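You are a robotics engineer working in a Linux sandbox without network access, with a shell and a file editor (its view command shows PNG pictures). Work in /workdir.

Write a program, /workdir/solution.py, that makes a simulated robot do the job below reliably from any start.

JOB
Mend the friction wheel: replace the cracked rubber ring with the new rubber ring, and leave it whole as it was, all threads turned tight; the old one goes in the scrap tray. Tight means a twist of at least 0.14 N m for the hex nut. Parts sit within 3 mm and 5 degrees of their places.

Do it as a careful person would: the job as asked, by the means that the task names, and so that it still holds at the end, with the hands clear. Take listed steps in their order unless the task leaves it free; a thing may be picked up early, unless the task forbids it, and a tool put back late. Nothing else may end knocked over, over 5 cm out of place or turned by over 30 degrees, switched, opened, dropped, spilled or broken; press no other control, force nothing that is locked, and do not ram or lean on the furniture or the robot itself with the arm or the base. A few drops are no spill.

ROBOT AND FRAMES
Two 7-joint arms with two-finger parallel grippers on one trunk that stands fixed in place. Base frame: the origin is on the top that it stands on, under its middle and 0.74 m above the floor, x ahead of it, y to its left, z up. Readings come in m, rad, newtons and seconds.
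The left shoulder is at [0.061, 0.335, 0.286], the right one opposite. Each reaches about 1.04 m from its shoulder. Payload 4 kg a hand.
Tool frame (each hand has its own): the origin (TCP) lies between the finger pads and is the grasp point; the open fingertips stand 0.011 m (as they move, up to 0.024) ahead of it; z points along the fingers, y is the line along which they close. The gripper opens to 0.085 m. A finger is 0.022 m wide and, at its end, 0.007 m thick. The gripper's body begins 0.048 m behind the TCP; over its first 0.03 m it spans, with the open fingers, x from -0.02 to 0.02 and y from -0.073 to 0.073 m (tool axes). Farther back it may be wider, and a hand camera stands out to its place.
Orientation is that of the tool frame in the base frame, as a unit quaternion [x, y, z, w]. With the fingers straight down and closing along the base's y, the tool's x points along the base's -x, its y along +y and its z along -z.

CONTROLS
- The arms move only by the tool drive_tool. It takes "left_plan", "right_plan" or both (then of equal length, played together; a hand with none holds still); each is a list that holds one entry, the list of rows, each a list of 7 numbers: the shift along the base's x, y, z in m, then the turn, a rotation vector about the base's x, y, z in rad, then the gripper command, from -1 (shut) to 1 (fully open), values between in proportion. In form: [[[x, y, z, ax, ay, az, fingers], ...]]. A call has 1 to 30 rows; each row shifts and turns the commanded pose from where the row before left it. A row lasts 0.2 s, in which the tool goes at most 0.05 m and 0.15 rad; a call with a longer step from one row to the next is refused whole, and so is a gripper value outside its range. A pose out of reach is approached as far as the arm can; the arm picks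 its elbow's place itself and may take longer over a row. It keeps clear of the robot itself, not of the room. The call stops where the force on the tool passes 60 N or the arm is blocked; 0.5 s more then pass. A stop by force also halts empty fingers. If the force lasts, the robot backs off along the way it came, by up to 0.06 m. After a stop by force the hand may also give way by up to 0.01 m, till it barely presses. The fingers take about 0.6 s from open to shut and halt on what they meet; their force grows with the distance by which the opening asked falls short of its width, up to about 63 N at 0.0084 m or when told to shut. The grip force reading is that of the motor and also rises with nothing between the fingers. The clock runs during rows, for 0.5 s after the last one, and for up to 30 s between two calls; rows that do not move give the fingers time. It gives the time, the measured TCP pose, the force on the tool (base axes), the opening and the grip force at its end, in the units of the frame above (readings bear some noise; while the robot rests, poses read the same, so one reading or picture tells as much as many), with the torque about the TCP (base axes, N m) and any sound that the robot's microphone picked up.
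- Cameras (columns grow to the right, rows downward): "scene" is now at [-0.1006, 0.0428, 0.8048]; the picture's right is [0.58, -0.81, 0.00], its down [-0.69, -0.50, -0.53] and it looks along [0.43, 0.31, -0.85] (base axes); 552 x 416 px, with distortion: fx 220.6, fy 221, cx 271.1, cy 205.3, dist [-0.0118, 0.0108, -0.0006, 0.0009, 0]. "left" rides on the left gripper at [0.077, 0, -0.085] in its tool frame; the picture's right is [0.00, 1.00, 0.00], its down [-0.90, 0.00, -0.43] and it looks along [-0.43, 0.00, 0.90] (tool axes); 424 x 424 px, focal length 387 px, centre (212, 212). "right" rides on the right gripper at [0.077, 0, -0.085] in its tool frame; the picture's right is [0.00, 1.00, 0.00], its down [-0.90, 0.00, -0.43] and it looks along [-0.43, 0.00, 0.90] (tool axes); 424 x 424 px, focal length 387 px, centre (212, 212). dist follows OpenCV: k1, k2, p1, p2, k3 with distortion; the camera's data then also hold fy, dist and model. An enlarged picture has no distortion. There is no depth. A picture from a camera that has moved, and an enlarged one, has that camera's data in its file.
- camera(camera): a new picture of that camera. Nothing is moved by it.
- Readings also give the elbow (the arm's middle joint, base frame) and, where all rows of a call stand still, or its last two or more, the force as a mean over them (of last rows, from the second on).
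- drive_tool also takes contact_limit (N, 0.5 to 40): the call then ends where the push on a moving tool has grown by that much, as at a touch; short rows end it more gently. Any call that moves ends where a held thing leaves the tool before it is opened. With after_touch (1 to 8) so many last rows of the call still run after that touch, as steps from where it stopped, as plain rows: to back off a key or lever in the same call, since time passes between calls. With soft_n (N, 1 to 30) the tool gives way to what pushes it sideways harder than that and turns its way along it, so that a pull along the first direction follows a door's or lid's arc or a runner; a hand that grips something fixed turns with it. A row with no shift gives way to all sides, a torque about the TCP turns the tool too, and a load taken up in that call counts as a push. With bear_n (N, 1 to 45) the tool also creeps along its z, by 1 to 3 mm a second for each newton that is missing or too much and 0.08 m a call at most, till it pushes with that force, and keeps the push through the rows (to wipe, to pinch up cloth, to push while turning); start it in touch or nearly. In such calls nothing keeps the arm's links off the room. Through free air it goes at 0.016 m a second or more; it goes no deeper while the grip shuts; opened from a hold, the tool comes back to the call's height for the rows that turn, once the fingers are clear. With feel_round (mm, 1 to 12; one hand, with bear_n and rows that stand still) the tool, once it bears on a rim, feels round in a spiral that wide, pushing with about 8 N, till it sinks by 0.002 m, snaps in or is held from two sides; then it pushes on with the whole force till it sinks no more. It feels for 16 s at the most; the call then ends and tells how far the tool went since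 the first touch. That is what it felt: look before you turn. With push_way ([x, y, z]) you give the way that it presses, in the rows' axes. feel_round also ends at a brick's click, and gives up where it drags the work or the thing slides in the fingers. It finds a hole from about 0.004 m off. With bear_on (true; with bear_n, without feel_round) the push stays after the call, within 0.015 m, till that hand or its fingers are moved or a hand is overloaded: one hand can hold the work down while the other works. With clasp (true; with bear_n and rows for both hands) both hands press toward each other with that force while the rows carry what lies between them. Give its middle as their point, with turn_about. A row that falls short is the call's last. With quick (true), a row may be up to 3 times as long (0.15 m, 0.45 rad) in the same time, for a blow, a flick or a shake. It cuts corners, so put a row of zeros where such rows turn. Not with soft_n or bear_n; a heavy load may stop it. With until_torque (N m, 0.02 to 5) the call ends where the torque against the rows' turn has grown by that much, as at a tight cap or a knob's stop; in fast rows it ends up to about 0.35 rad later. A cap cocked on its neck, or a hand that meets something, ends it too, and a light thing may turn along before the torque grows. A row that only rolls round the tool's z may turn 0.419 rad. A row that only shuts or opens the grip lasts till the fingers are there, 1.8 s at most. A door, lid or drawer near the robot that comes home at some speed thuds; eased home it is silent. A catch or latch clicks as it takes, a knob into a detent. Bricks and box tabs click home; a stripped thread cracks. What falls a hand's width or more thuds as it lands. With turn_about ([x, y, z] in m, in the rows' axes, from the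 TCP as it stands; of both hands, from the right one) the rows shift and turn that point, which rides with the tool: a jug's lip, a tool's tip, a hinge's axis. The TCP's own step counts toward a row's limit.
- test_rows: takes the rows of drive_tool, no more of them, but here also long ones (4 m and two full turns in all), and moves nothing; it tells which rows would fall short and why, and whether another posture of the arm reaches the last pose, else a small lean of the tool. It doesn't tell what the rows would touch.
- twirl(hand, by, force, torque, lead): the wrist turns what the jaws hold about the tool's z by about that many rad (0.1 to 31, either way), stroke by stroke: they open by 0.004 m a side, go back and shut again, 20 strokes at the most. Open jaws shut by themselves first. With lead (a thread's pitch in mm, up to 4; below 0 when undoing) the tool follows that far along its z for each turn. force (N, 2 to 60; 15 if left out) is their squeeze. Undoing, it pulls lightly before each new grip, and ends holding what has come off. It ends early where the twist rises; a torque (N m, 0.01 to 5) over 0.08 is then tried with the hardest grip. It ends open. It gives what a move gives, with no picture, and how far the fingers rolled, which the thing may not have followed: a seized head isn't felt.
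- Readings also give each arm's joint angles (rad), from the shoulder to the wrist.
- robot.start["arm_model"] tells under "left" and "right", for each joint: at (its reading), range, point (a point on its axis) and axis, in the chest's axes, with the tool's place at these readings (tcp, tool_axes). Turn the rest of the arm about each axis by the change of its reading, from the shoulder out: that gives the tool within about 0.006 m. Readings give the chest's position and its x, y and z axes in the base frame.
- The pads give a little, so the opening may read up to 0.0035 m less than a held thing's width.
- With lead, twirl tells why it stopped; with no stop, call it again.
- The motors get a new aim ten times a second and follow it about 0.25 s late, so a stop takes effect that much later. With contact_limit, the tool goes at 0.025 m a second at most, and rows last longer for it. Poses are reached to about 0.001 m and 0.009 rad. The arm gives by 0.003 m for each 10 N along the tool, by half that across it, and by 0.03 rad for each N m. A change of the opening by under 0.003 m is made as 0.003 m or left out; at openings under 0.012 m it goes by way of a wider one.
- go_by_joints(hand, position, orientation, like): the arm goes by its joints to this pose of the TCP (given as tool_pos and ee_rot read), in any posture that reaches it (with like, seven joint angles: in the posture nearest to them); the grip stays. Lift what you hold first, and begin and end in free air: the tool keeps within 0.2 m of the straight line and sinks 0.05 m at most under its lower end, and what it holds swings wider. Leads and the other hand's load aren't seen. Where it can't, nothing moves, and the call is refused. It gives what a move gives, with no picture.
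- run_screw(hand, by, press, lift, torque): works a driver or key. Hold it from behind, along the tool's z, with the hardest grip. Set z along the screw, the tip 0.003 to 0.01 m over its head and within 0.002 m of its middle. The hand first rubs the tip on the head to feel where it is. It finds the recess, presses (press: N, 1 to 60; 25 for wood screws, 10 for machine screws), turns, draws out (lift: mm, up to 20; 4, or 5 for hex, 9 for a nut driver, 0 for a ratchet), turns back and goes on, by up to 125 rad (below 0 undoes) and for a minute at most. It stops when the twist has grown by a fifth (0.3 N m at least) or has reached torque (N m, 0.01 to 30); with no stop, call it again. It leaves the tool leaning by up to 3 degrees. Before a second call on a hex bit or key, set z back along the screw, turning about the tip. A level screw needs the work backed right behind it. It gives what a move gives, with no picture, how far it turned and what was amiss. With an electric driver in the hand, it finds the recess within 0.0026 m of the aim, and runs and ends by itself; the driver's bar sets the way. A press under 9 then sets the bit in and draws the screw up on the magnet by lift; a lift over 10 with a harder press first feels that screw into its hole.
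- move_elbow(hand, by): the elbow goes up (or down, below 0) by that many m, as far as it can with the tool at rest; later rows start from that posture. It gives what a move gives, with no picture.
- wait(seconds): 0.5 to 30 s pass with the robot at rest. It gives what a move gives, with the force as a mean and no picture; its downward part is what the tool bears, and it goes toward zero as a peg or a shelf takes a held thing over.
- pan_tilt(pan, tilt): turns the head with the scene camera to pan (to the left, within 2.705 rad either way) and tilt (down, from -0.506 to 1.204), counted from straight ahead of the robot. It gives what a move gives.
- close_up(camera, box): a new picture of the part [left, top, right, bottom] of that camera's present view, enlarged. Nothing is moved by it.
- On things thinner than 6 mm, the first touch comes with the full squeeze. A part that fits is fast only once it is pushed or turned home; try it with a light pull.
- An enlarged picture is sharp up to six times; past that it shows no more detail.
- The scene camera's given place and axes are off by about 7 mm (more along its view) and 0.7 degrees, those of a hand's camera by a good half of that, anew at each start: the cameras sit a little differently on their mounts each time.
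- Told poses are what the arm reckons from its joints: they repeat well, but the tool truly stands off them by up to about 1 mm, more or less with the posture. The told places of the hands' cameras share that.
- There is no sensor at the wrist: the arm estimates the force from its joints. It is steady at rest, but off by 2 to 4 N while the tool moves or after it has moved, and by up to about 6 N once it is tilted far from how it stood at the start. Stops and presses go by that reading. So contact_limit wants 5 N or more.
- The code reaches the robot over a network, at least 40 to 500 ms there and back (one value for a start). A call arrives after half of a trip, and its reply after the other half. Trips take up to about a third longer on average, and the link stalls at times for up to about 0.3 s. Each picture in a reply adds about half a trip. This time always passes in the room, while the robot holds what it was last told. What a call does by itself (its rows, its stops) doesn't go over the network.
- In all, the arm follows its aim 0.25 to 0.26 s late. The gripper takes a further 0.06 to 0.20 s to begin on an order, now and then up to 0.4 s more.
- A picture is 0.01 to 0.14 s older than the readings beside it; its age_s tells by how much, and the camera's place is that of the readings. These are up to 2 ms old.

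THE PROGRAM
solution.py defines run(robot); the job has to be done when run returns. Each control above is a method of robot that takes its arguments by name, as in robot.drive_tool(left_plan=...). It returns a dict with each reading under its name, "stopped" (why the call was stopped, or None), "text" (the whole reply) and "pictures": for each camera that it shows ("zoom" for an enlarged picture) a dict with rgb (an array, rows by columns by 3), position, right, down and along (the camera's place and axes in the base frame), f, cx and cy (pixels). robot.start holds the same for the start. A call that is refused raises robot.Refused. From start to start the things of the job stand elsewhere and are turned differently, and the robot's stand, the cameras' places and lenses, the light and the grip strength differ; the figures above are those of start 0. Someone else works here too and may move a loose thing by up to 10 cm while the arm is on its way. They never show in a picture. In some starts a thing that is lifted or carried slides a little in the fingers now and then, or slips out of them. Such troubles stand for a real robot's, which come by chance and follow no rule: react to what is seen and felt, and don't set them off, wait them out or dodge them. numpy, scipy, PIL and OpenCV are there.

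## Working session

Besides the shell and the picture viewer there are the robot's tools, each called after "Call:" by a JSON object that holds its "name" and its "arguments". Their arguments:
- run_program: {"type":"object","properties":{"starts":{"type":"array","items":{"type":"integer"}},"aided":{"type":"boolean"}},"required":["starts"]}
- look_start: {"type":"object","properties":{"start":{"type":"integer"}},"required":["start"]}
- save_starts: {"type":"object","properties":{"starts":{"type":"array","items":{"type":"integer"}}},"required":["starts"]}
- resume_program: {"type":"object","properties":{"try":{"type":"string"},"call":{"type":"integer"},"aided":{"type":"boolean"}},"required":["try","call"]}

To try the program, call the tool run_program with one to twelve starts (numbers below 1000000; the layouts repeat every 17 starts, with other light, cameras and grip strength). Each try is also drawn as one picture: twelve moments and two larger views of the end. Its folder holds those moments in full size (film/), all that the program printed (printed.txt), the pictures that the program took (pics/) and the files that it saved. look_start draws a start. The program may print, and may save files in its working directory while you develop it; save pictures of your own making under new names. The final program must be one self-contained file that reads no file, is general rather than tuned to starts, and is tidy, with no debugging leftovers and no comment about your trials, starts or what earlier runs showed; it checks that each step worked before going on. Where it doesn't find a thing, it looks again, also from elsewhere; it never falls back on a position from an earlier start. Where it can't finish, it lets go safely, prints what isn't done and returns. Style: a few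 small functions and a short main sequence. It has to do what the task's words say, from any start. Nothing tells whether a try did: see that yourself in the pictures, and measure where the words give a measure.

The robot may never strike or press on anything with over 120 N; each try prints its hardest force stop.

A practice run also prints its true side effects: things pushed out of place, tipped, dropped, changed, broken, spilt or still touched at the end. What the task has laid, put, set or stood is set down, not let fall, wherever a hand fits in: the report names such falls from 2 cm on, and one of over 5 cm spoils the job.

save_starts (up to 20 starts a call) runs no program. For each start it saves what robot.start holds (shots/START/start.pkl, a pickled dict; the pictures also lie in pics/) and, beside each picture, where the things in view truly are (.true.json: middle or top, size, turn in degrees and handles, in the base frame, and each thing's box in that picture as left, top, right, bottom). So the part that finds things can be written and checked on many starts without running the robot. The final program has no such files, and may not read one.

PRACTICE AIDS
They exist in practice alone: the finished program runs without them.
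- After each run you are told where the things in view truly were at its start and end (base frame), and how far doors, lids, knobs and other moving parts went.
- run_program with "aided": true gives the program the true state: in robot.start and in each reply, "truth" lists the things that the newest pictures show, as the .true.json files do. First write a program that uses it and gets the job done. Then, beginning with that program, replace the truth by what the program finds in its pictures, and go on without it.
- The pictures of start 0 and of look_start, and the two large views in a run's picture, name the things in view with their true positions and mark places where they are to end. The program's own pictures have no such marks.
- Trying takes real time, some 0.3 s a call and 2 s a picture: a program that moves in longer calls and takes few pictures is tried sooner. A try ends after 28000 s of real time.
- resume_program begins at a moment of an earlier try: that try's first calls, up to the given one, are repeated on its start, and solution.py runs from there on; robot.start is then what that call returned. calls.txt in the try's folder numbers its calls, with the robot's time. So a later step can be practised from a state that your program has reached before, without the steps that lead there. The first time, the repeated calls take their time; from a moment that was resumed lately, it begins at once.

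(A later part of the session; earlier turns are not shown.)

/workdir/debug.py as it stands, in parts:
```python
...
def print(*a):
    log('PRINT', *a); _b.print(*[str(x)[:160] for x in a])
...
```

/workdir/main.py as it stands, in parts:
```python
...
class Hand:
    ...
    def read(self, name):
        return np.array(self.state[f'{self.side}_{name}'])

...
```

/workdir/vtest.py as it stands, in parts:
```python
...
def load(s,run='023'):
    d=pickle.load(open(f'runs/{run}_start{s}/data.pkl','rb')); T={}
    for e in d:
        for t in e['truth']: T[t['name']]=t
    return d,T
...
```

```bash
cd /workdir && sed -n 92,138p runs/027_start44/log.txt | cut -c1-200; for r in 025_start44 025_start47 027_start47 026_start34; do echo == $r; grep -n -B4 -A1 "held thing left" runs/$r/log.txt | grep -v PRINT | cut -c1-130; done
```

```text
   #68 camera scene
<< sight  wrench  0.6000 -> True [ 0.2314  0.0372  0.006  -0.1148]
<< find  wrench -> None
<< take  left wrench 0.0000 [0.2298 0.0428 0.006 ] y-8 l25 -> False
<< choose_grip  left wrench  -> (0.0000 [0.2314 0.0372 0.006 ] y-7 l25)
>> take  left wrench 0.0000 [0.2314 0.0372 0.006 ] y-7 l25 t=113
   #71 drive l t=116 tip [0.2209 0.0374 0.1329] y-7 l25 w0.0403 g0 F [2 2 0] q [ 0.5  0.6 -0.4 -0.7]  
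   #72 camera left
<< sight  wrench  -> True [ 0.2315  0.0429  0.006  -0.1262]
   #73 drive l t=120 tip [0.2313 0.0436 0.0066] y-7 l25 w0.0403 g0 F [1 1 1] q [ 0.5  0.7 -0.4 -0.7] contact_limit=7 
   #74 drive l t=121 tip [0.2318 0.0434 0.0068] y-7 l25 w0.0160 g64 F [0 0 2] q [ 0.5  0.7 -0.4 -0.7]  
   #75 drive l t=123 tip [0.2317 0.0434 0.0369] y-7 l25 w0.0160 g64 F [ 0  1 -2] q [ 0.5  0.6 -0.4 -0.7] contact_limit=20 
<< take  left wrench 0.0000 [0.2314 0.0372 0.006 ] y-7 l25 -> True
>> break_loose  left 0 t=123
   #77 drive l t=125 tip [0.225  0.0476 0.0925] y-25 l25 w0.0000 g44 F [1 1 1] q [ 0.5  0.5 -0.5 -0.6]  stopped in row 5 (left hand): the held thing left the tool; the comman
PRINT Trying again: the left arm stopped: stopped in row 5 (left hand): the held thing left the tool; the commanded pose is now the measured one
   #78 drive l t=127 tip [0.2155 0.0518 0.2117] y-25 l25 w0.0079 g0 F [2 1 0] q [ 0.5  0.5 -0.5 -0.6]  
>> park  left t=127
   #79 drive l t=133 tip [0.3419 0.561  0.1692] y0 l0 w0.0851 g0 F [ 1 -1  0] q [-0.6  0.3  0.1  0.7]  
<< park  left -> None
<< choose_grip  left wrench  -> (0.0000 [0.2248 0.0477 0.006 ] y-7 l25)
>> take  left wrench 0.0000 [0.2248 0.0477 0.006 ] y-7 l25 t=133
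   #82 drive l t=139 tip [0.2141 0.0486 0.1334] y-7 l25 w0.0396 g0 F [1 1 0] q [ 0.5  0.5 -0.4 -0.7]  
   #83 camera left ('socket ', [0.273, 0.089, 0.009], -93.0, 91)
<< sight  wrench  -> False
>> find  wrench t=139
   #84 camera scene
<< sight  wrench  0.6000 -> True [ 0.2747  0.0671  0.006  -1.6178]
<< find  wrench -> None
<< take  left wrench 0.0000 [0.2248 0.0477 0.006 ] y-7 l25 -> False
<< choose_grip  left wrench  -> (0.0000 [0.2747 0.0671 0.006 ] y-93 l25)
>> take  left wrench 0.0000 [0.2747 0.0671 0.006 ] y-93 l25 t=139
   #87 drive l t=144 tip [0.2755 0.077  0.1332] y-92 l25 w0.0396 g0 F [ 2 -1  1] q [ 0.7  0.6 -0.6  0.1]  
   #88 camera left
<< sight  wrench  -> True [ 0.2882  0.0008  0.006  -1.8301]
<< take  left wrench 0.0000 [0.2747 0.0671 0.006 ] y-93 l25 -> False
<< choose_grip  left wrench  -> (0.0000 [0.2882 0.0008 0.006 ] y-105 l25)
>> take  left wrench 0.0000 [0.2882 0.0008 0.006 ] y-105 l25 t=144
   #91 drive l t=147 tip [0.2909 0.0112 0.1328] y-105 l25 w0.0396 g0 F [ 0 -1  2] q [ 0.8  0.7 -0.6  0.2]  
   #92 camera left
<< sight  wrench  -> False
>> find  wrench t=147
   #93 camera scene
<< sight  wrench  0.6000 -> True [ 0.2753  0.075   0.006  -1.6328]
<< find  wrench -> None
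<< take  left wrench 0.0000 [0.2882 0.0008 0.006 ] y-105 l25 -> False
PRINT Not done: could not loosen the nuts
== 025_start44
107-   #87 drive r t=248 tip [0.1886 0.0897 0.0594] y30 l-2 w0.0079 g0 F [0 1 1] q [ 1.3  0.6  0.1 -0.6] quick=True 
108-   #88 drive r t=256 tip [0.184  0.072  0.0585] y30 l-1 w0.0088 g0 F [-1  0  9] q [ 1.1  0.6 -0.3 -1. ] quick=True 
109-   #89 drive r t=265 tip [0.1853 0.0717 0.059 ] y30 l0 w0.0085 g0 F [-1 -4 18] q [ 1.1  0.6 -0.3 -1. ] quick=True 
110-   #90 drive r t=274 tip [0.1847 0.072  0.0591] y30 l-0 w0.0088 g1 F [-1 -6 21] q [ 1.1  0.6 -0.3 -1. ] quick=True 
111:   #91 drive r t=277 tip [0.187  0.0713 0.0594] y-24 l0 w0.0085 g0 F [ 1 -1  2] q [ 1.5  0.6  0.4 -1.4] quick=True stopped in 
113-   #92 drive r t=278 tip [0.187  0.0713 0.0613] y-24 l0 w0.0164 g0 F [1 0 0] q [ 1.5  0.6  0.4 -1.4]  
--
133-   #110 drive r t=305 tip [0.1818 0.0726 0.0595] y30 l0 w0.0085 g0 F [1 0 2] q [ 1.4  0.6  0.1 -0.7]  
134-   #111 drive r t=308 tip [0.1837 0.069  0.0562] y30 l0 w0.0148 g38 F [-1 -4  1] q [ 1.3  0.6  0.1 -0.6] quick=True 
135-   #112 drive r t=310 tip [0.1837 0.0691 0.0562] y30 l0 w0.0148 g38 F [ 0 -4  1] q [ 1.3  0.6  0.1 -0.6] contact_limit=7 stopp
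136-   #113 drive r t=310 tip [0.1836 0.0691 0.0562] y30 l0 w0.0148 g38 F [-2 -5  2] q [ 1.3  0.6  0.1 -0.6]  
137:   #114 drive r t=314 tip [0.184  0.0742 0.0599] y30 l-0 w0.0095 g1 F [ 1 -2  1] q [ 1.4  0.6  0.1 -0.6] quick=True stopped in
139-   #115 drive r t=315 tip [0.1838 0.0742 0.0618] y30 l-0 w0.0176 g0 F [ 1 -1  0] q [ 1.3  0.6  0.1 -0.6]  
== 025_start47
196-   #166 drive r t=527 tip [0.1337 0.1013 0.0585] y151 l0 w0.0097 g0 F [0 0 3] q [ 1.1  0.6 -0.4  0.9]  
197-   #167 drive r t=530 tip [0.1318 0.101  0.0588] y150 l-0 w0.0094 g0 F [0 1 5] q [ 1.2  0.6 -0.4  0.9] quick=True 
198-   #168 drive r t=532 tip [0.1334 0.1003 0.0627] y151 l0 w0.0094 g0 F [0 0 0] q [ 1.1  0.6 -0.4  0.9] contact_limit=7 
199-   #169 drive r t=533 tip [0.1319 0.1012 0.0593] y150 l-0 w0.0094 g0 F [0 0 0] q [ 1.2  0.6 -0.4  0.9]  
200:   #170 drive r t=536 tip [0.1322 0.1007 0.0589] y129 l0 w0.0086 g0 F [1 0 2] q [ 1.3  0.6 -0.1  0.8] quick=True stopped in ro
202-   #171 drive r t=537 tip [0.1321 0.1008 0.0608] y129 l0 w0.0164 g0 F [1 1 0] q [ 1.3  0.6 -0.1  0.8]  
== 027_start47
436-   #339 camera right ('side pl', [0.151, 0.07, 0.056], -90.0, 0)
437-<< sight  first nut  -> True [0.2004 0.1795 0.     0.5308]
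438-   #340 drive r t=821 tip [0.2005 0.1789 0.0008] y61 l0 w0.0246 g0 F [0 1 1] q [ 0.9  1.  -0.7 -0.8] contact_limit=7 
439-   #341 drive r t=823 tip [0.2005 0.1788 0.0008] y61 l0 w0.0133 g21 F [-1  1  1] q [ 0.9  1.  -0.7 -0.8]  
440:   #342 drive r t=825 tip [0.2002 0.1792 0.0309] y60 l0 w0.0090 g0 F [0 1 0] q [ 0.9  0.9 -0.7 -0.8] contact_limit=20 stopped 
442-   #343 drive r t=827 tip [0.1997 0.1791 0.0829] y60 l0 w0.0168 g0 F [0 1 0] q [ 0.9  0.8 -0.7 -0.7]  
== 026_start34
377-   #300 drive r t=810 tip [0.2006 0.2801 0.0333] y75 l-0 w0.0331 g0 F [-1  0  1] q [ 1.1  1.  -0.5 -0.2] contact_limit=7 
378-   #301 drive r t=812 tip [0.2007 0.2799 0.0334] y75 l-0 w0.0171 g54 F [-1 -1  1] q [ 1.1  1.  -0.5 -0.2]  
379-   #302 drive r t=814 tip [0.2006 0.2797 0.0637] y74 l-0 w0.0171 g54 F [-2  0 -4] q [ 1.1  1.  -0.5 -0.2] contact_limit=20 
380-<< take  right cracked ring 1.5708 [0.2005 0.2796 0.033 ] y75 l0 -> True
381:   #303 drive r t=816 tip [0.2008 0.2801 0.0833] y74 l-0 w0.0084 g0 F [ 0  0 -2] q [ 1.1  1.  -0.5 -0.2] contact_limit=20 stop
383-   #304 drive r t=818 tip [0.2526 0.2652 0.1387] y75 l-0 w0.0163 g0 F [-1  1 -1] q [ 1.1  0.9 -0.5 -0.2]  
--
432-<< sight  scrap tray  0.0200 -> False
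433-<< put  left  -> inf
434-   #330 drive l t=884 tip [0.2422 0.6159 0.1111] y60 l0 w0.0167 g59 F [ 1  0 -4] q [-0.8  0.3  0.5  0.4] contact_limit=20 
435->> set_aside  left  t=884
436:   #332 drive l t=887 tip [0.2936 0.4693 0.0917] y55 l0 w0.0072 g0 F [2 0 0] q [-0.4  0.2  0.4 -0.1]  stopped in row 7 (left h
438-   #333 drive l t=889 tip [0.2491 0.5011 0.1485] y55 l0 w0.0152 g0 F [ 2 -2 -2] q [-0.4  0.1  0.4 -0.2]  
```

```bash
cd /workdir && grep -n "new ring\|new rub\|side pl" runs/027_start35/log.txt | cut -c1-230 | tail -42 | head -30; ls runs/027_start35/pics | tail -30 | tr '\n' ' '
```

```text
374:<< spots side plate ['left'] 6 [0.34 0.1  0.  ]
380:   #304 camera left ('side pl', [0.301, 0.12, 0.009], 150.0, 0)
381:<< sight  side plate  -> True [0.3008 0.1206 0.     0.0088]
383:<< bring  side plate   -> None
405:>> bring  new ring   t=807
406:<< choose_grip  left new ring  -> None
411:<< choose_grip  right new ring  -> (-1.5708 [ 0.2413 -0.5153  0.    ] y-5 l20)
412:>> take  right new ring -1.5708 [ 0.2413 -0.5153  0.    ] y-5 l20 t=816
415:<< sight  new ring  -> True [ 0.2416 -0.5155  0.      0.2073]
419:<< take  right new ring -1.5708 [ 0.2413 -0.5153  0.    ] y-5 l20 -> True
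426:>> attach new ring right 0.0068 t=839
428:<< attach new ring right 0.0068 -> True
431:<< bring  new ring   -> None
432:>> bring  side plate   t=859
436:<< choose_grip  left side plate  -> (1.0472 [0.3008 0.1206 0.    ] y61 l0)
437:>> take  left side plate 1.0472 [0.3008 0.1206 0.    ] y61 l0 t=864
439:   #340 camera left ('new rub', [0.2, -0.262, 0.043], 175.0, 3)
440:<< sight  side plate  -> True [0.301  0.1202 0.     0.0075]
444:<< take  left side plate 1.0472 [0.3008 0.1206 0.    ] y61 l0 -> True
451:>> attach side plate left 0.0039 t=889
453:<< attach side plate left 0.0039 -> False
456:<< spots side plate ['left'] 6 [0.36 0.1  0.  ]
462:   #356 camera left ('new rub', [0.2, -0.264, 0.042], 176.0, 3) ('side pl', [0.3, 0.14, 0.009], 150.0, 0)
463:<< sight  side plate  -> True [0.3002 0.1401 0.     0.0004]
465:<< choose_grip  left side plate  -> (1.0472 [0.3002 0.1401 0.    ] y60 l0)
466:>> take  left side plate 1.0472 [0.3002 0.1401 0.    ] y60 l0 t=922
469:<< sight  side plate  -> True [ 0.3001  0.1402  0.     -0.0004]
473:<< take  left side plate 1.0472 [0.3002 0.1401 0.    ] y60 l0 -> True
480:>> attach side plate left 0.0044 t=945
482:<< attach side plate left 0.0044 -> False
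359_left.json 359_left.png 364_left.json 364_left.png 371_right.json 371_right.png 388_left.json 388_left.png 405_left.json 405_left.png 409_left.json 409_left.png 426_left.json 426_left.png 430_left.json 430_left.png 446_left.json 446_left.png 460_left.json 460_left.png 476_left.json 476_left.png 480_left.json 480_left.png 550_left.json 550_left.png 605_left.json 605_left.png 660_left.json 660_left.png 
```

```bash
cd /workdir && sed -n 412,431p runs/027_start35/log.txt | cut -c1-260; sed -n 484,520p runs/027_start35/log.txt | cut -c1-200; python3 - <<'E'
import json,glob
for f in sorted(glob.glob('shots/1/pics/*scene*.true.json'))[:1]:
    print(open(f).read()[:1800])
E
```

```text
>> take  right new ring -1.5708 [ 0.2413 -0.5153  0.    ] y-5 l20 t=816
   #323 drive r t=821 tip [ 0.2462 -0.4613  0.0484] y-5 l20 w0.0328 g0 F [-1  1  0] q [-0.2  0.5  0.3  0.4]  
   #324 camera right
<< sight  new ring  -> True [ 0.2416 -0.5155  0.      0.2073]
   #325 drive r t=824 tip [ 0.2411 -0.5154 -0.0003] y-5 l20 w0.0328 g0 F [0 0 0] q [-0.3  0.6  0.2  0.4] contact_limit=7 
   #326 drive r t=826 tip [ 0.2408 -0.5148  0.0004] y-5 l20 w0.0168 g50 F [0 0 1] q [-0.3  0.6  0.2  0.4]  
   #327 drive r t=828 tip [ 0.2424 -0.5156  0.0301] y-5 l20 w0.0160 g44 F [-1  0 -2] q [-0.2  0.6  0.3  0.4] contact_limit=20 
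<< take  right new ring -1.5708 [ 0.2413 -0.5153  0.    ] y-5 l20 -> True
   #329 drive r t=831 tip [ 0.1977 -0.2706  0.0914] y15 l20 w0.0160 g44 F [ 0  0 -2] q [ 0.5  0.3 -0.1 -0.2]  
   #330 drive r t=835 tip [ 0.1995 -0.2692  0.0411] y15 l20 w0.0156 g44 F [-1  0 -2] q [ 0.5  0.5 -0.  -0.2] contact_limit=7 stopped in row 14 (right hand): the force on the tool changed by as mu
   #331 drive r t=836 tip [ 0.1999 -0.2698  0.0443] y15 l20 w0.0156 g44 F [ 0  0 -2] q [ 0.5  0.4 -0.  -0.2]  
   #332 drive r t=838 tip [ 0.1998 -0.2701  0.0398] y15 l20 w0.0156 g44 F [ 0  0 -2] q [ 0.5  0.5 -0.1 -0.2] contact_limit=7 stopped in row 6 (right hand): the force on the tool changed by as muc
   #333 drive r t=839 tip [ 0.1998 -0.2699  0.0426] y15 l20 w0.0156 g44 F [-2  0 -3] q [ 0.5  0.4 -0.  -0.2]  
<< put  right  -> 0.0068
>> attach new ring right 0.0068 t=839
   #334 drive r t=856 tip [ 0.1944 -0.2639  0.0343] y11 l22 w0.0160 g43 F [-4 -3  7] q [ 0.5  0.5 -0.1 -0.2] feel_round=4 bear_n=8 
<< attach new ring right 0.0068 -> True
   #335 drive r t=859 tip [ 0.1854 -0.2081  0.0908] y11 l22 w0.0328 g0 F [ 0  1 -2] q [ 0.5  0.3 -0.1 -0.2]  
<< release  right -> None
<< bring  new ring   -> None
>> set_aside  left  t=963
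<< spots side plate ['left'] 6 [0.36 0.1  0.  ]
   #373 drive l t=968 tip [0.2993 0.1396 0.0911] y60 l0 w0.0328 g66 F [ 0  0 -5] q [ 0.8  0.3  0.2 -1.6]  
   #374 drive l t=973 tip [0.3006 0.1402 0.0001] y60 l-0 w0.0328 g66 F [-1 -1 -4] q [ 0.8  0.6  0.1 -1.5] contact_limit=7 stopped in row 23 (left hand): the force on the tool changed by as muc
<< put  left  -> 0.0001
   #375 drive l t=976 tip [0.3009 0.1406 0.0564] y60 l-0 w0.0452 g0 F [-2  0 -2] q [ 0.8  0.4  0.2 -1.5]  
<< release  left -> None
   #376 camera left ('new rub', [0.201, -0.265, 0.042], 174.0, 3) ('side pl', [0.301, 0.14, 0.009], 150.0, 0)
<< sight  side plate  -> True [0.3004 0.14   0.     0.0004]
<< set_aside  left  -> None
<< choose_grip  left side plate  -> (1.0472 [0.3004 0.14   0.    ] y60 l0)
>> take  left side plate 1.0472 [0.3004 0.14   0.    ] y60 l0 t=976
   #379 drive l t=979 tip [0.3004 0.1406 0.0443] y60 l-0 w0.0452 g0 F [ 0  0 -1] q [ 0.8  0.4  0.2 -1.5]  
   #380 camera left
<< sight  side plate  -> True [ 0.3004  0.1402  0.     -0.0014]
   #381 drive l t=983 tip [0.3001 0.1394 0.0001] y60 l0 w0.0452 g0 F [-2  0 -2] q [ 0.7  0.6  0.1 -1.4] contact_limit=7 
   #382 drive l t=984 tip [0.3001 0.1393 0.0003] y60 l0 w0.0328 g66 F [-2  1  2] q [ 0.7  0.6  0.1 -1.4]  
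   #383 drive l t=987 tip [0.3    0.1393 0.0298] y60 l0 w0.0328 g66 F [-1  0 -3] q [ 0.8  0.5  0.2 -1.5] contact_limit=20 
<< take  left side plate 1.0472 [0.3004 0.14   0.    ] y60 l0 -> True
   #385 drive l t=992 tip [ 0.1996 -0.2705  0.0909] y0 l0 w0.0328 g65 F [ 0  0 -4] q [ 1.3  0.9 -0.  -1.4]  
   #386 drive l t=995 tip [ 0.2    -0.271   0.0521] y0 l0 w0.0328 g66 F [-2  1 -2] q [ 1.3  0.9 -0.  -1.4] contact_limit=7 stopped in row 12 (left hand): the force on the tool changed by as muc
   #387 drive l t=996 tip [ 0.1996 -0.2701  0.0542] y0 l0 w0.0328 g65 F [-1  0 -4] q [ 1.3  0.9 -0.  -1.4]  
   #388 drive l t=998 tip [ 0.1998 -0.2707  0.0506] y-0 l0 w0.0328 g66 F [-2  1 -2] q [ 1.3  0.9 -0.  -1.4] contact_limit=7 stopped in row 6 (left hand): the force on the tool changed by as much
   #389 drive l t=999 tip [ 0.1995 -0.2706  0.0534] y-0 l0 w0.0328 g66 F [-3 -1 -4] q [ 1.3  0.9 -0.  -1.4]  
<< put  left  -> 0.0036
>> attach side plate left 0.0036 t=999
   #390 drive l t=1017 tip [ 0.2004 -0.2699  0.0488] y-1 l0 w0.0328 g66 F [-2 -4 -1] q [ 1.3  0.9 -0.  -1.3] feel_round=4 bear_n=8 
<< attach side plate left 0.0036 -> True
   #391 drive l t=1019 tip [ 0.1995 -0.268   0.1013] y-1 l0 w0.0452 g0 F [-1 -1 -3] q [ 1.3  0.9 -0.  -1.3]  
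<< release  left -> None
<< bring  side plate   -> None
>> bring  first nut   t=1019
<< choose_grip  left first nut  -> (0.5236 [ 0.3198 -0.2598  0.    ] y-151 l0)
>> take  left first nut 0.5236 [ 0.3198 -0.2598  0.    ] y-151 l0 t=1019
   #394 drive l t=1026 tip [ 0.3212 -0.2591  0.0911] y-150 l0 w0.0242 g0 F [-1  0 -2] q [ 0.9  1.  -0.6  1.2]  
   #395 camera left ('new rub', [0.202, -0.267, 0.042], 174.0, 2) ('side pl', [0.2, -0.269, 0.058], 90.0, 2)
<< sight  first nut  -> True [ 0.32   -0.2599  0.     -3.1473]
{"time_s": 0.0, "things": [{"name": "new rubber ring", "centre": [0.243, -0.515, 0.007], "size": [0.126, 0.126, 0.014], "yaw": 154.0, "tilt": 0, "foot_top_z": [0.0, 0.014], "handles": [[0.194, -0.491, 0.007], [0.219, -0.564, 0.007], [0.292, -0.539, 0.007]], "box": [324, 163, 353, 189]}, {"name": "side plate", "centre": [0.2, -0.27, 0.056], "size": [0.112, 0.112, 0.017], "yaw": 90.0, "tilt": 0, "foot_top_z": [0.047, 0.064], "box": [273, 193, 307, 224]}, {"name": "cracked rubber ring", "centre": [0.2, -0.27, 0.04], "size": [0.126, 0.126, 0.014], "yaw": 90.0, "tilt": 0, "foot_top_z": [0.033, 0.047], "handles": [[0.2, -0.215, 0.04], [0.145, -0.27, 0.04], [0.2, -0.325, 0.04]], "box": [271, 192, 309, 227]}, {"name": "scrap", "top": [0.255, -0.07, 0.004], "size": [0.164, 0.164], "yaw": 65.0}, {"name": "scrap tray", "centre": [0.255, -0.07, 0.015], "size": [0.17, 0.17, 0.03], "yaw": 65.0, "tilt": 0, "foot_top_z": [0.0, 0.03], "box": [201, 199, 255, 250]}]}
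```

```bash
cd /workdir && grep -n "camera" runs/026_start34/log.txt | sed -n '/#30[0-9]/,$p' | cut -c1-150 | head -12; ls runs/026_start34/pics | grep png | awk -F_ '$1>=290' | tr '\n' ' '; cat mont.py
```

```text
331_right.png 342_right.png 357_left.png 358_scene.png 364_left.png 370_left.png 377_left.png 388_left.png 389_scene.png 392_left.png 395_left.png 398_left.png 401_left.png 404_left.png 407_left.png 410_left.png 413_left.png 419_right.png 422_right.png 429_left.png 430_scene.png 433_left.png 436_left.png 439_left.png 442_left.png 445_left.png 448_left.png 451_left.png 454_left.png 458_right.png 461_right.png 469_left.png 470_scene.png 473_left.png 476_left.png 479_left.png 482_left.png 485_left.png 488_left.png 491_left.png 494_left.png 498_right.png 501_right.png 509_left.png 510_scene.png 513_left.png 516_left.png 519_left.png 522_left.png 525_left.png 528_left.png 531_left.png 534_left.png 538_right.png 541_right.png import sys
from PIL import Image, ImageDraw
def mont(files,out,cols=3,scale=1.0):
    ims=[Image.open(f).convert('RGB') for f in files]
    ims=[i.resize((int(i.width*scale),int(i.height*scale)),Image.LANCZOS) for i in ims]
    w=max(i.width for i in ims);h=max(i.height for i in ims)
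    W=Image.new('RGB',(w*cols,h*((len(ims)+cols-1)//cols)))
    for k,im in enumerate(ims):
        ImageDraw.Draw(im).text((3,3),'/'.join(files[k].split('/')[-3:]),fill=(255,0,255))
        W.paste(im,((k%cols)*w,(k//cols)*h))
    W.save(out)
if __name__=='__main__':
    mont(sys.argv[4:],sys.argv[1],int(sys.argv[2]),float(sys.argv[3]))
```

```bash
cd /workdir && P=runs/026_start34/pics; python3 mont.py /tmp/m.png 3 0.9 $P/331_right.png $P/342_right.png $P/357_left.png $P/364_left.png $P/377_left.png $P/392_left.png
```

```text
(no output)
```

View /tmp/m.png

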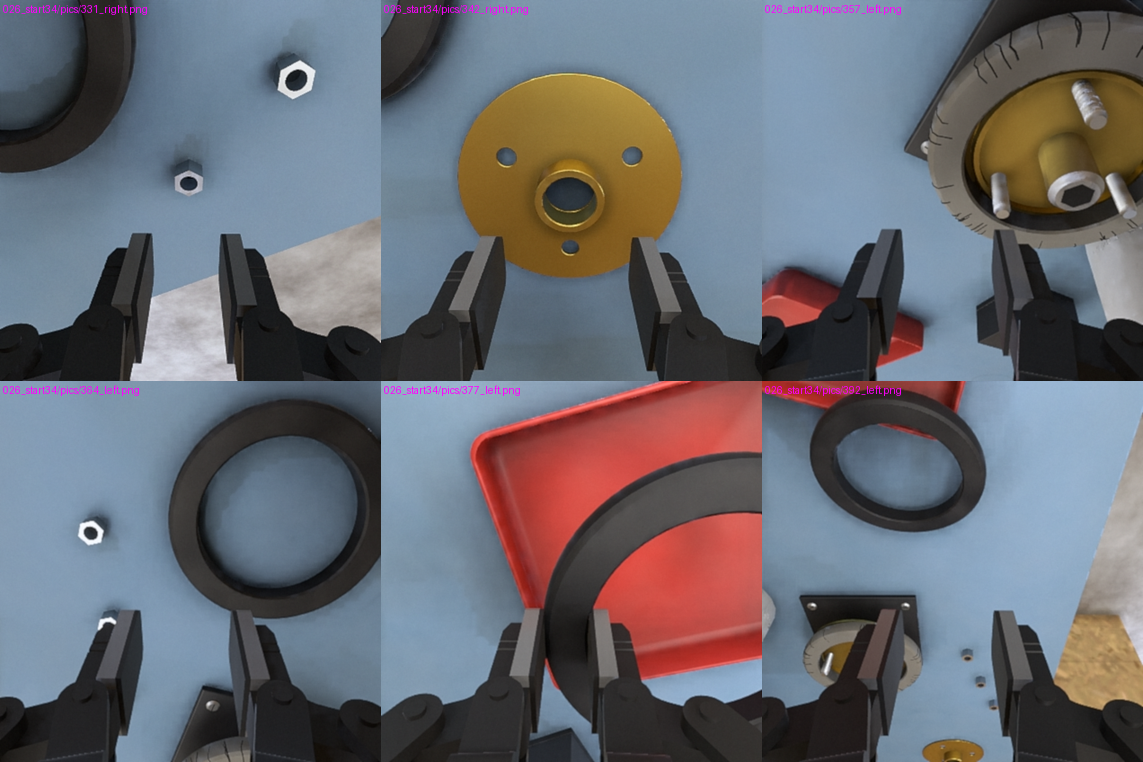

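```bash
cd /workdir && ls runs/027_start35/pics | head -4; cat runs/027_start35/pics/371_right.json | head -c 600; echo; ls shots/1/pics; python3 - <<'E'
import json,glob,numpy as np,cv2
from PIL import Image
import main as M
def view(f):
    j=json.load(open(f[:-4]+'.json')); p={k:(np.array(v) if isinstance(v,list) else v) for k,v in j.items()}; p['rgb']=np.array(Image.open(f).convert('RGB'))
    return p
np.set_printoptions(precision=2,suppress=True)
for r in sorted(glob.glob('runs/02[37]_start*')):
  for side in ('left','right'):
    fs=sorted(glob.glob(r+f'/pics/*_{side}.png'))[1:6]
    out=[]
    for f in fs:
        c=np.log(np.array(Image.open(f).convert('RGB')).astype(float)+12)[:250].reshape(-1,3)
        w=c[:,0]-c[:,2]; m=c[w<np.percentile(w,15)+0.05].mean(0); out.append([m.mean(),m[0]-m[1],m[1]-m[2]])
    if out and side=='left': print(r[5:],np.median(out,0),end=' | ')
    elif out: print(np.median(out,0))
E
```

```text
000_left.json
000_left.png
000_right.json
000_right.png
{"position": [0.3542, -0.4711, 0.1251], "right": [-0.0932, -0.9957, 0.0047], "down": [-0.6967, 0.0686, 0.7141], "along": [-0.7113, 0.0632, -0.7], "f": 387.1, "cx": 212.0, "cy": 212.0, "age_s": 0.127}
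000_left.json
000_left.png
000_left.true.json
000_right.json
000_right.png
000_right.true.json
000_scene.json
000_scene.png
000_scene.true.json
023_start17 [ 5.1  -0.16 -0.16] | [ 5.13 -0.19 -0.18]
023_start18 [ 4.98 -0.18 -0.13] | [ 5.24 -0.16 -0.12]
023_start19 [ 5.08 -0.15 -0.1 ] | [ 5.21 -0.15 -0.11]
023_start20 [ 5.08 -0.14 -0.11] | [ 5.1  -0.16 -0.11]
023_start21 [ 4.95 -0.15 -0.1 ] | [ 4.93 -0.16 -0.1 ]
023_start22 [ 5.06 -0.1  -0.09] | [ 5.19 -0.13 -0.1 ]
023_start23 [ 4.9  -0.15 -0.13] | [ 5.01 -0.16 -0.13]
023_start24 [ 4.95 -0.06 -0.03] | [ 5.07 -0.13 -0.1 ]
023_start25 [ 4.86 -0.13 -0.16] | [ 4.92 -0.15 -0.15]
027_start34 [ 4.96 -0.16 -0.13] | [ 5.01 -0.16 -0.12]
027_start35 [ 5.02 -0.17 -0.14] | [ 4.91 -0.16 -0.11]
027_start36 [ 4.93 -0.17 -0.12] | [ 4.96 -0.2  -0.12]
027_start37 [ 5.   -0.15 -0.14] | [ 4.93 -0.13 -0.12]
027_start40 [ 4.88 -0.14 -0.08] | [ 4.73 -0.13 -0.1 ]
027_start44 [ 5.02 -0.18 -0.09] | 027_start46 [ 5.   -0.17 -0.1 ] | [ 4.92 -0.14 -0.1 ]
027_start47 [ 4.93 -0.16 -0.13] | [ 4.83 -0.17 -0.13]
```

```bash
cd /workdir && P=runs/027_start44/pics; ls $P | grep png | tail -8 | tr '\n' ' '; python3 mont.py /tmp/m.png 3 0.9 $(ls $P/*_left.png | tail -4 | head -3); grep -h -A12 '"socket wrench"' shots/10/pics/000_scene.true.json | head -c 100; python3 - <<'E'
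import json
for t in json.load(open('/workdir/shots/10/pics/000_right.true.json'))['things']+json.load(open('/workdir/shots/10/pics/000_scene.true.json'))['things']:
    if 'wrench' in t['name'] or 'stand' in t['name'] or 'leaf' in t['name']: print(t)
E
```

```text
083_left.png 084_scene.png 088_left.png 102_left.png 103_scene.png 107_left.png 111_left.png 112_scene.png {"time_s": 0.0, "things": [{"name": "new rubber ring", "centre": [0.208, 0.237, 0.007], "size": [0.1{'name': 'leaflet', 'centre': [0.449, 0.081, 0.133], 'size': [0.42, 0.193, 0.265], 'yaw': -88.0, 'tilt': 0, 'foot_top_z': [0.0, 0.265], 'box': [59, 86, 424, 410]}
{'name': 'socket wrench', 'centre': [0.255, -0.139, 0.057], 'size': [0.09, 0.02, 0.102], 'yaw': -63.0, 'tilt': 0, 'foot_top_z': [0.006, 0.108], 'handles': [[0.255, -0.139, 0.099]], 'box': [11, 0, 43, 10]}
{'name': 'wrench stand', 'centre': [0.255, -0.139, 0.019], 'size': [0.07, 0.07, 0.038], 'yaw': -63.0, 'tilt': 0, 'foot_top_z': [0.0, 0.038], 'box': [56, 0, 149, 38]}
{'name': 'leaflet', 'centre': [0.449, 0.081, 0.133], 'size': [0.42, 0.193, 0.265], 'yaw': -88.0, 'tilt': 0, 'foot_top_z': [0.0, 0.265], 'box': [188, 69, 333, 166]}
{'name': 'socket wrench', 'centre': [0.255, -0.139, 0.057], 'size': [0.09, 0.02, 0.102], 'yaw': -63.0, 'tilt': 0, 'foot_top_z': [0.006, 0.108], 'handles': [[0.255, -0.139, 0.099]], 'box': [312, 172, 339, 191]}
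{'name': 'wrench stand', 'centre': [0.255, -0.139, 0.019], 'size': [0.07, 0.07, 0.038], 'yaw': -63.0, 'tilt': 0, 'foot_top_z': [0.0, 0.038], 'box': [306, 176, 336, 204]}
```

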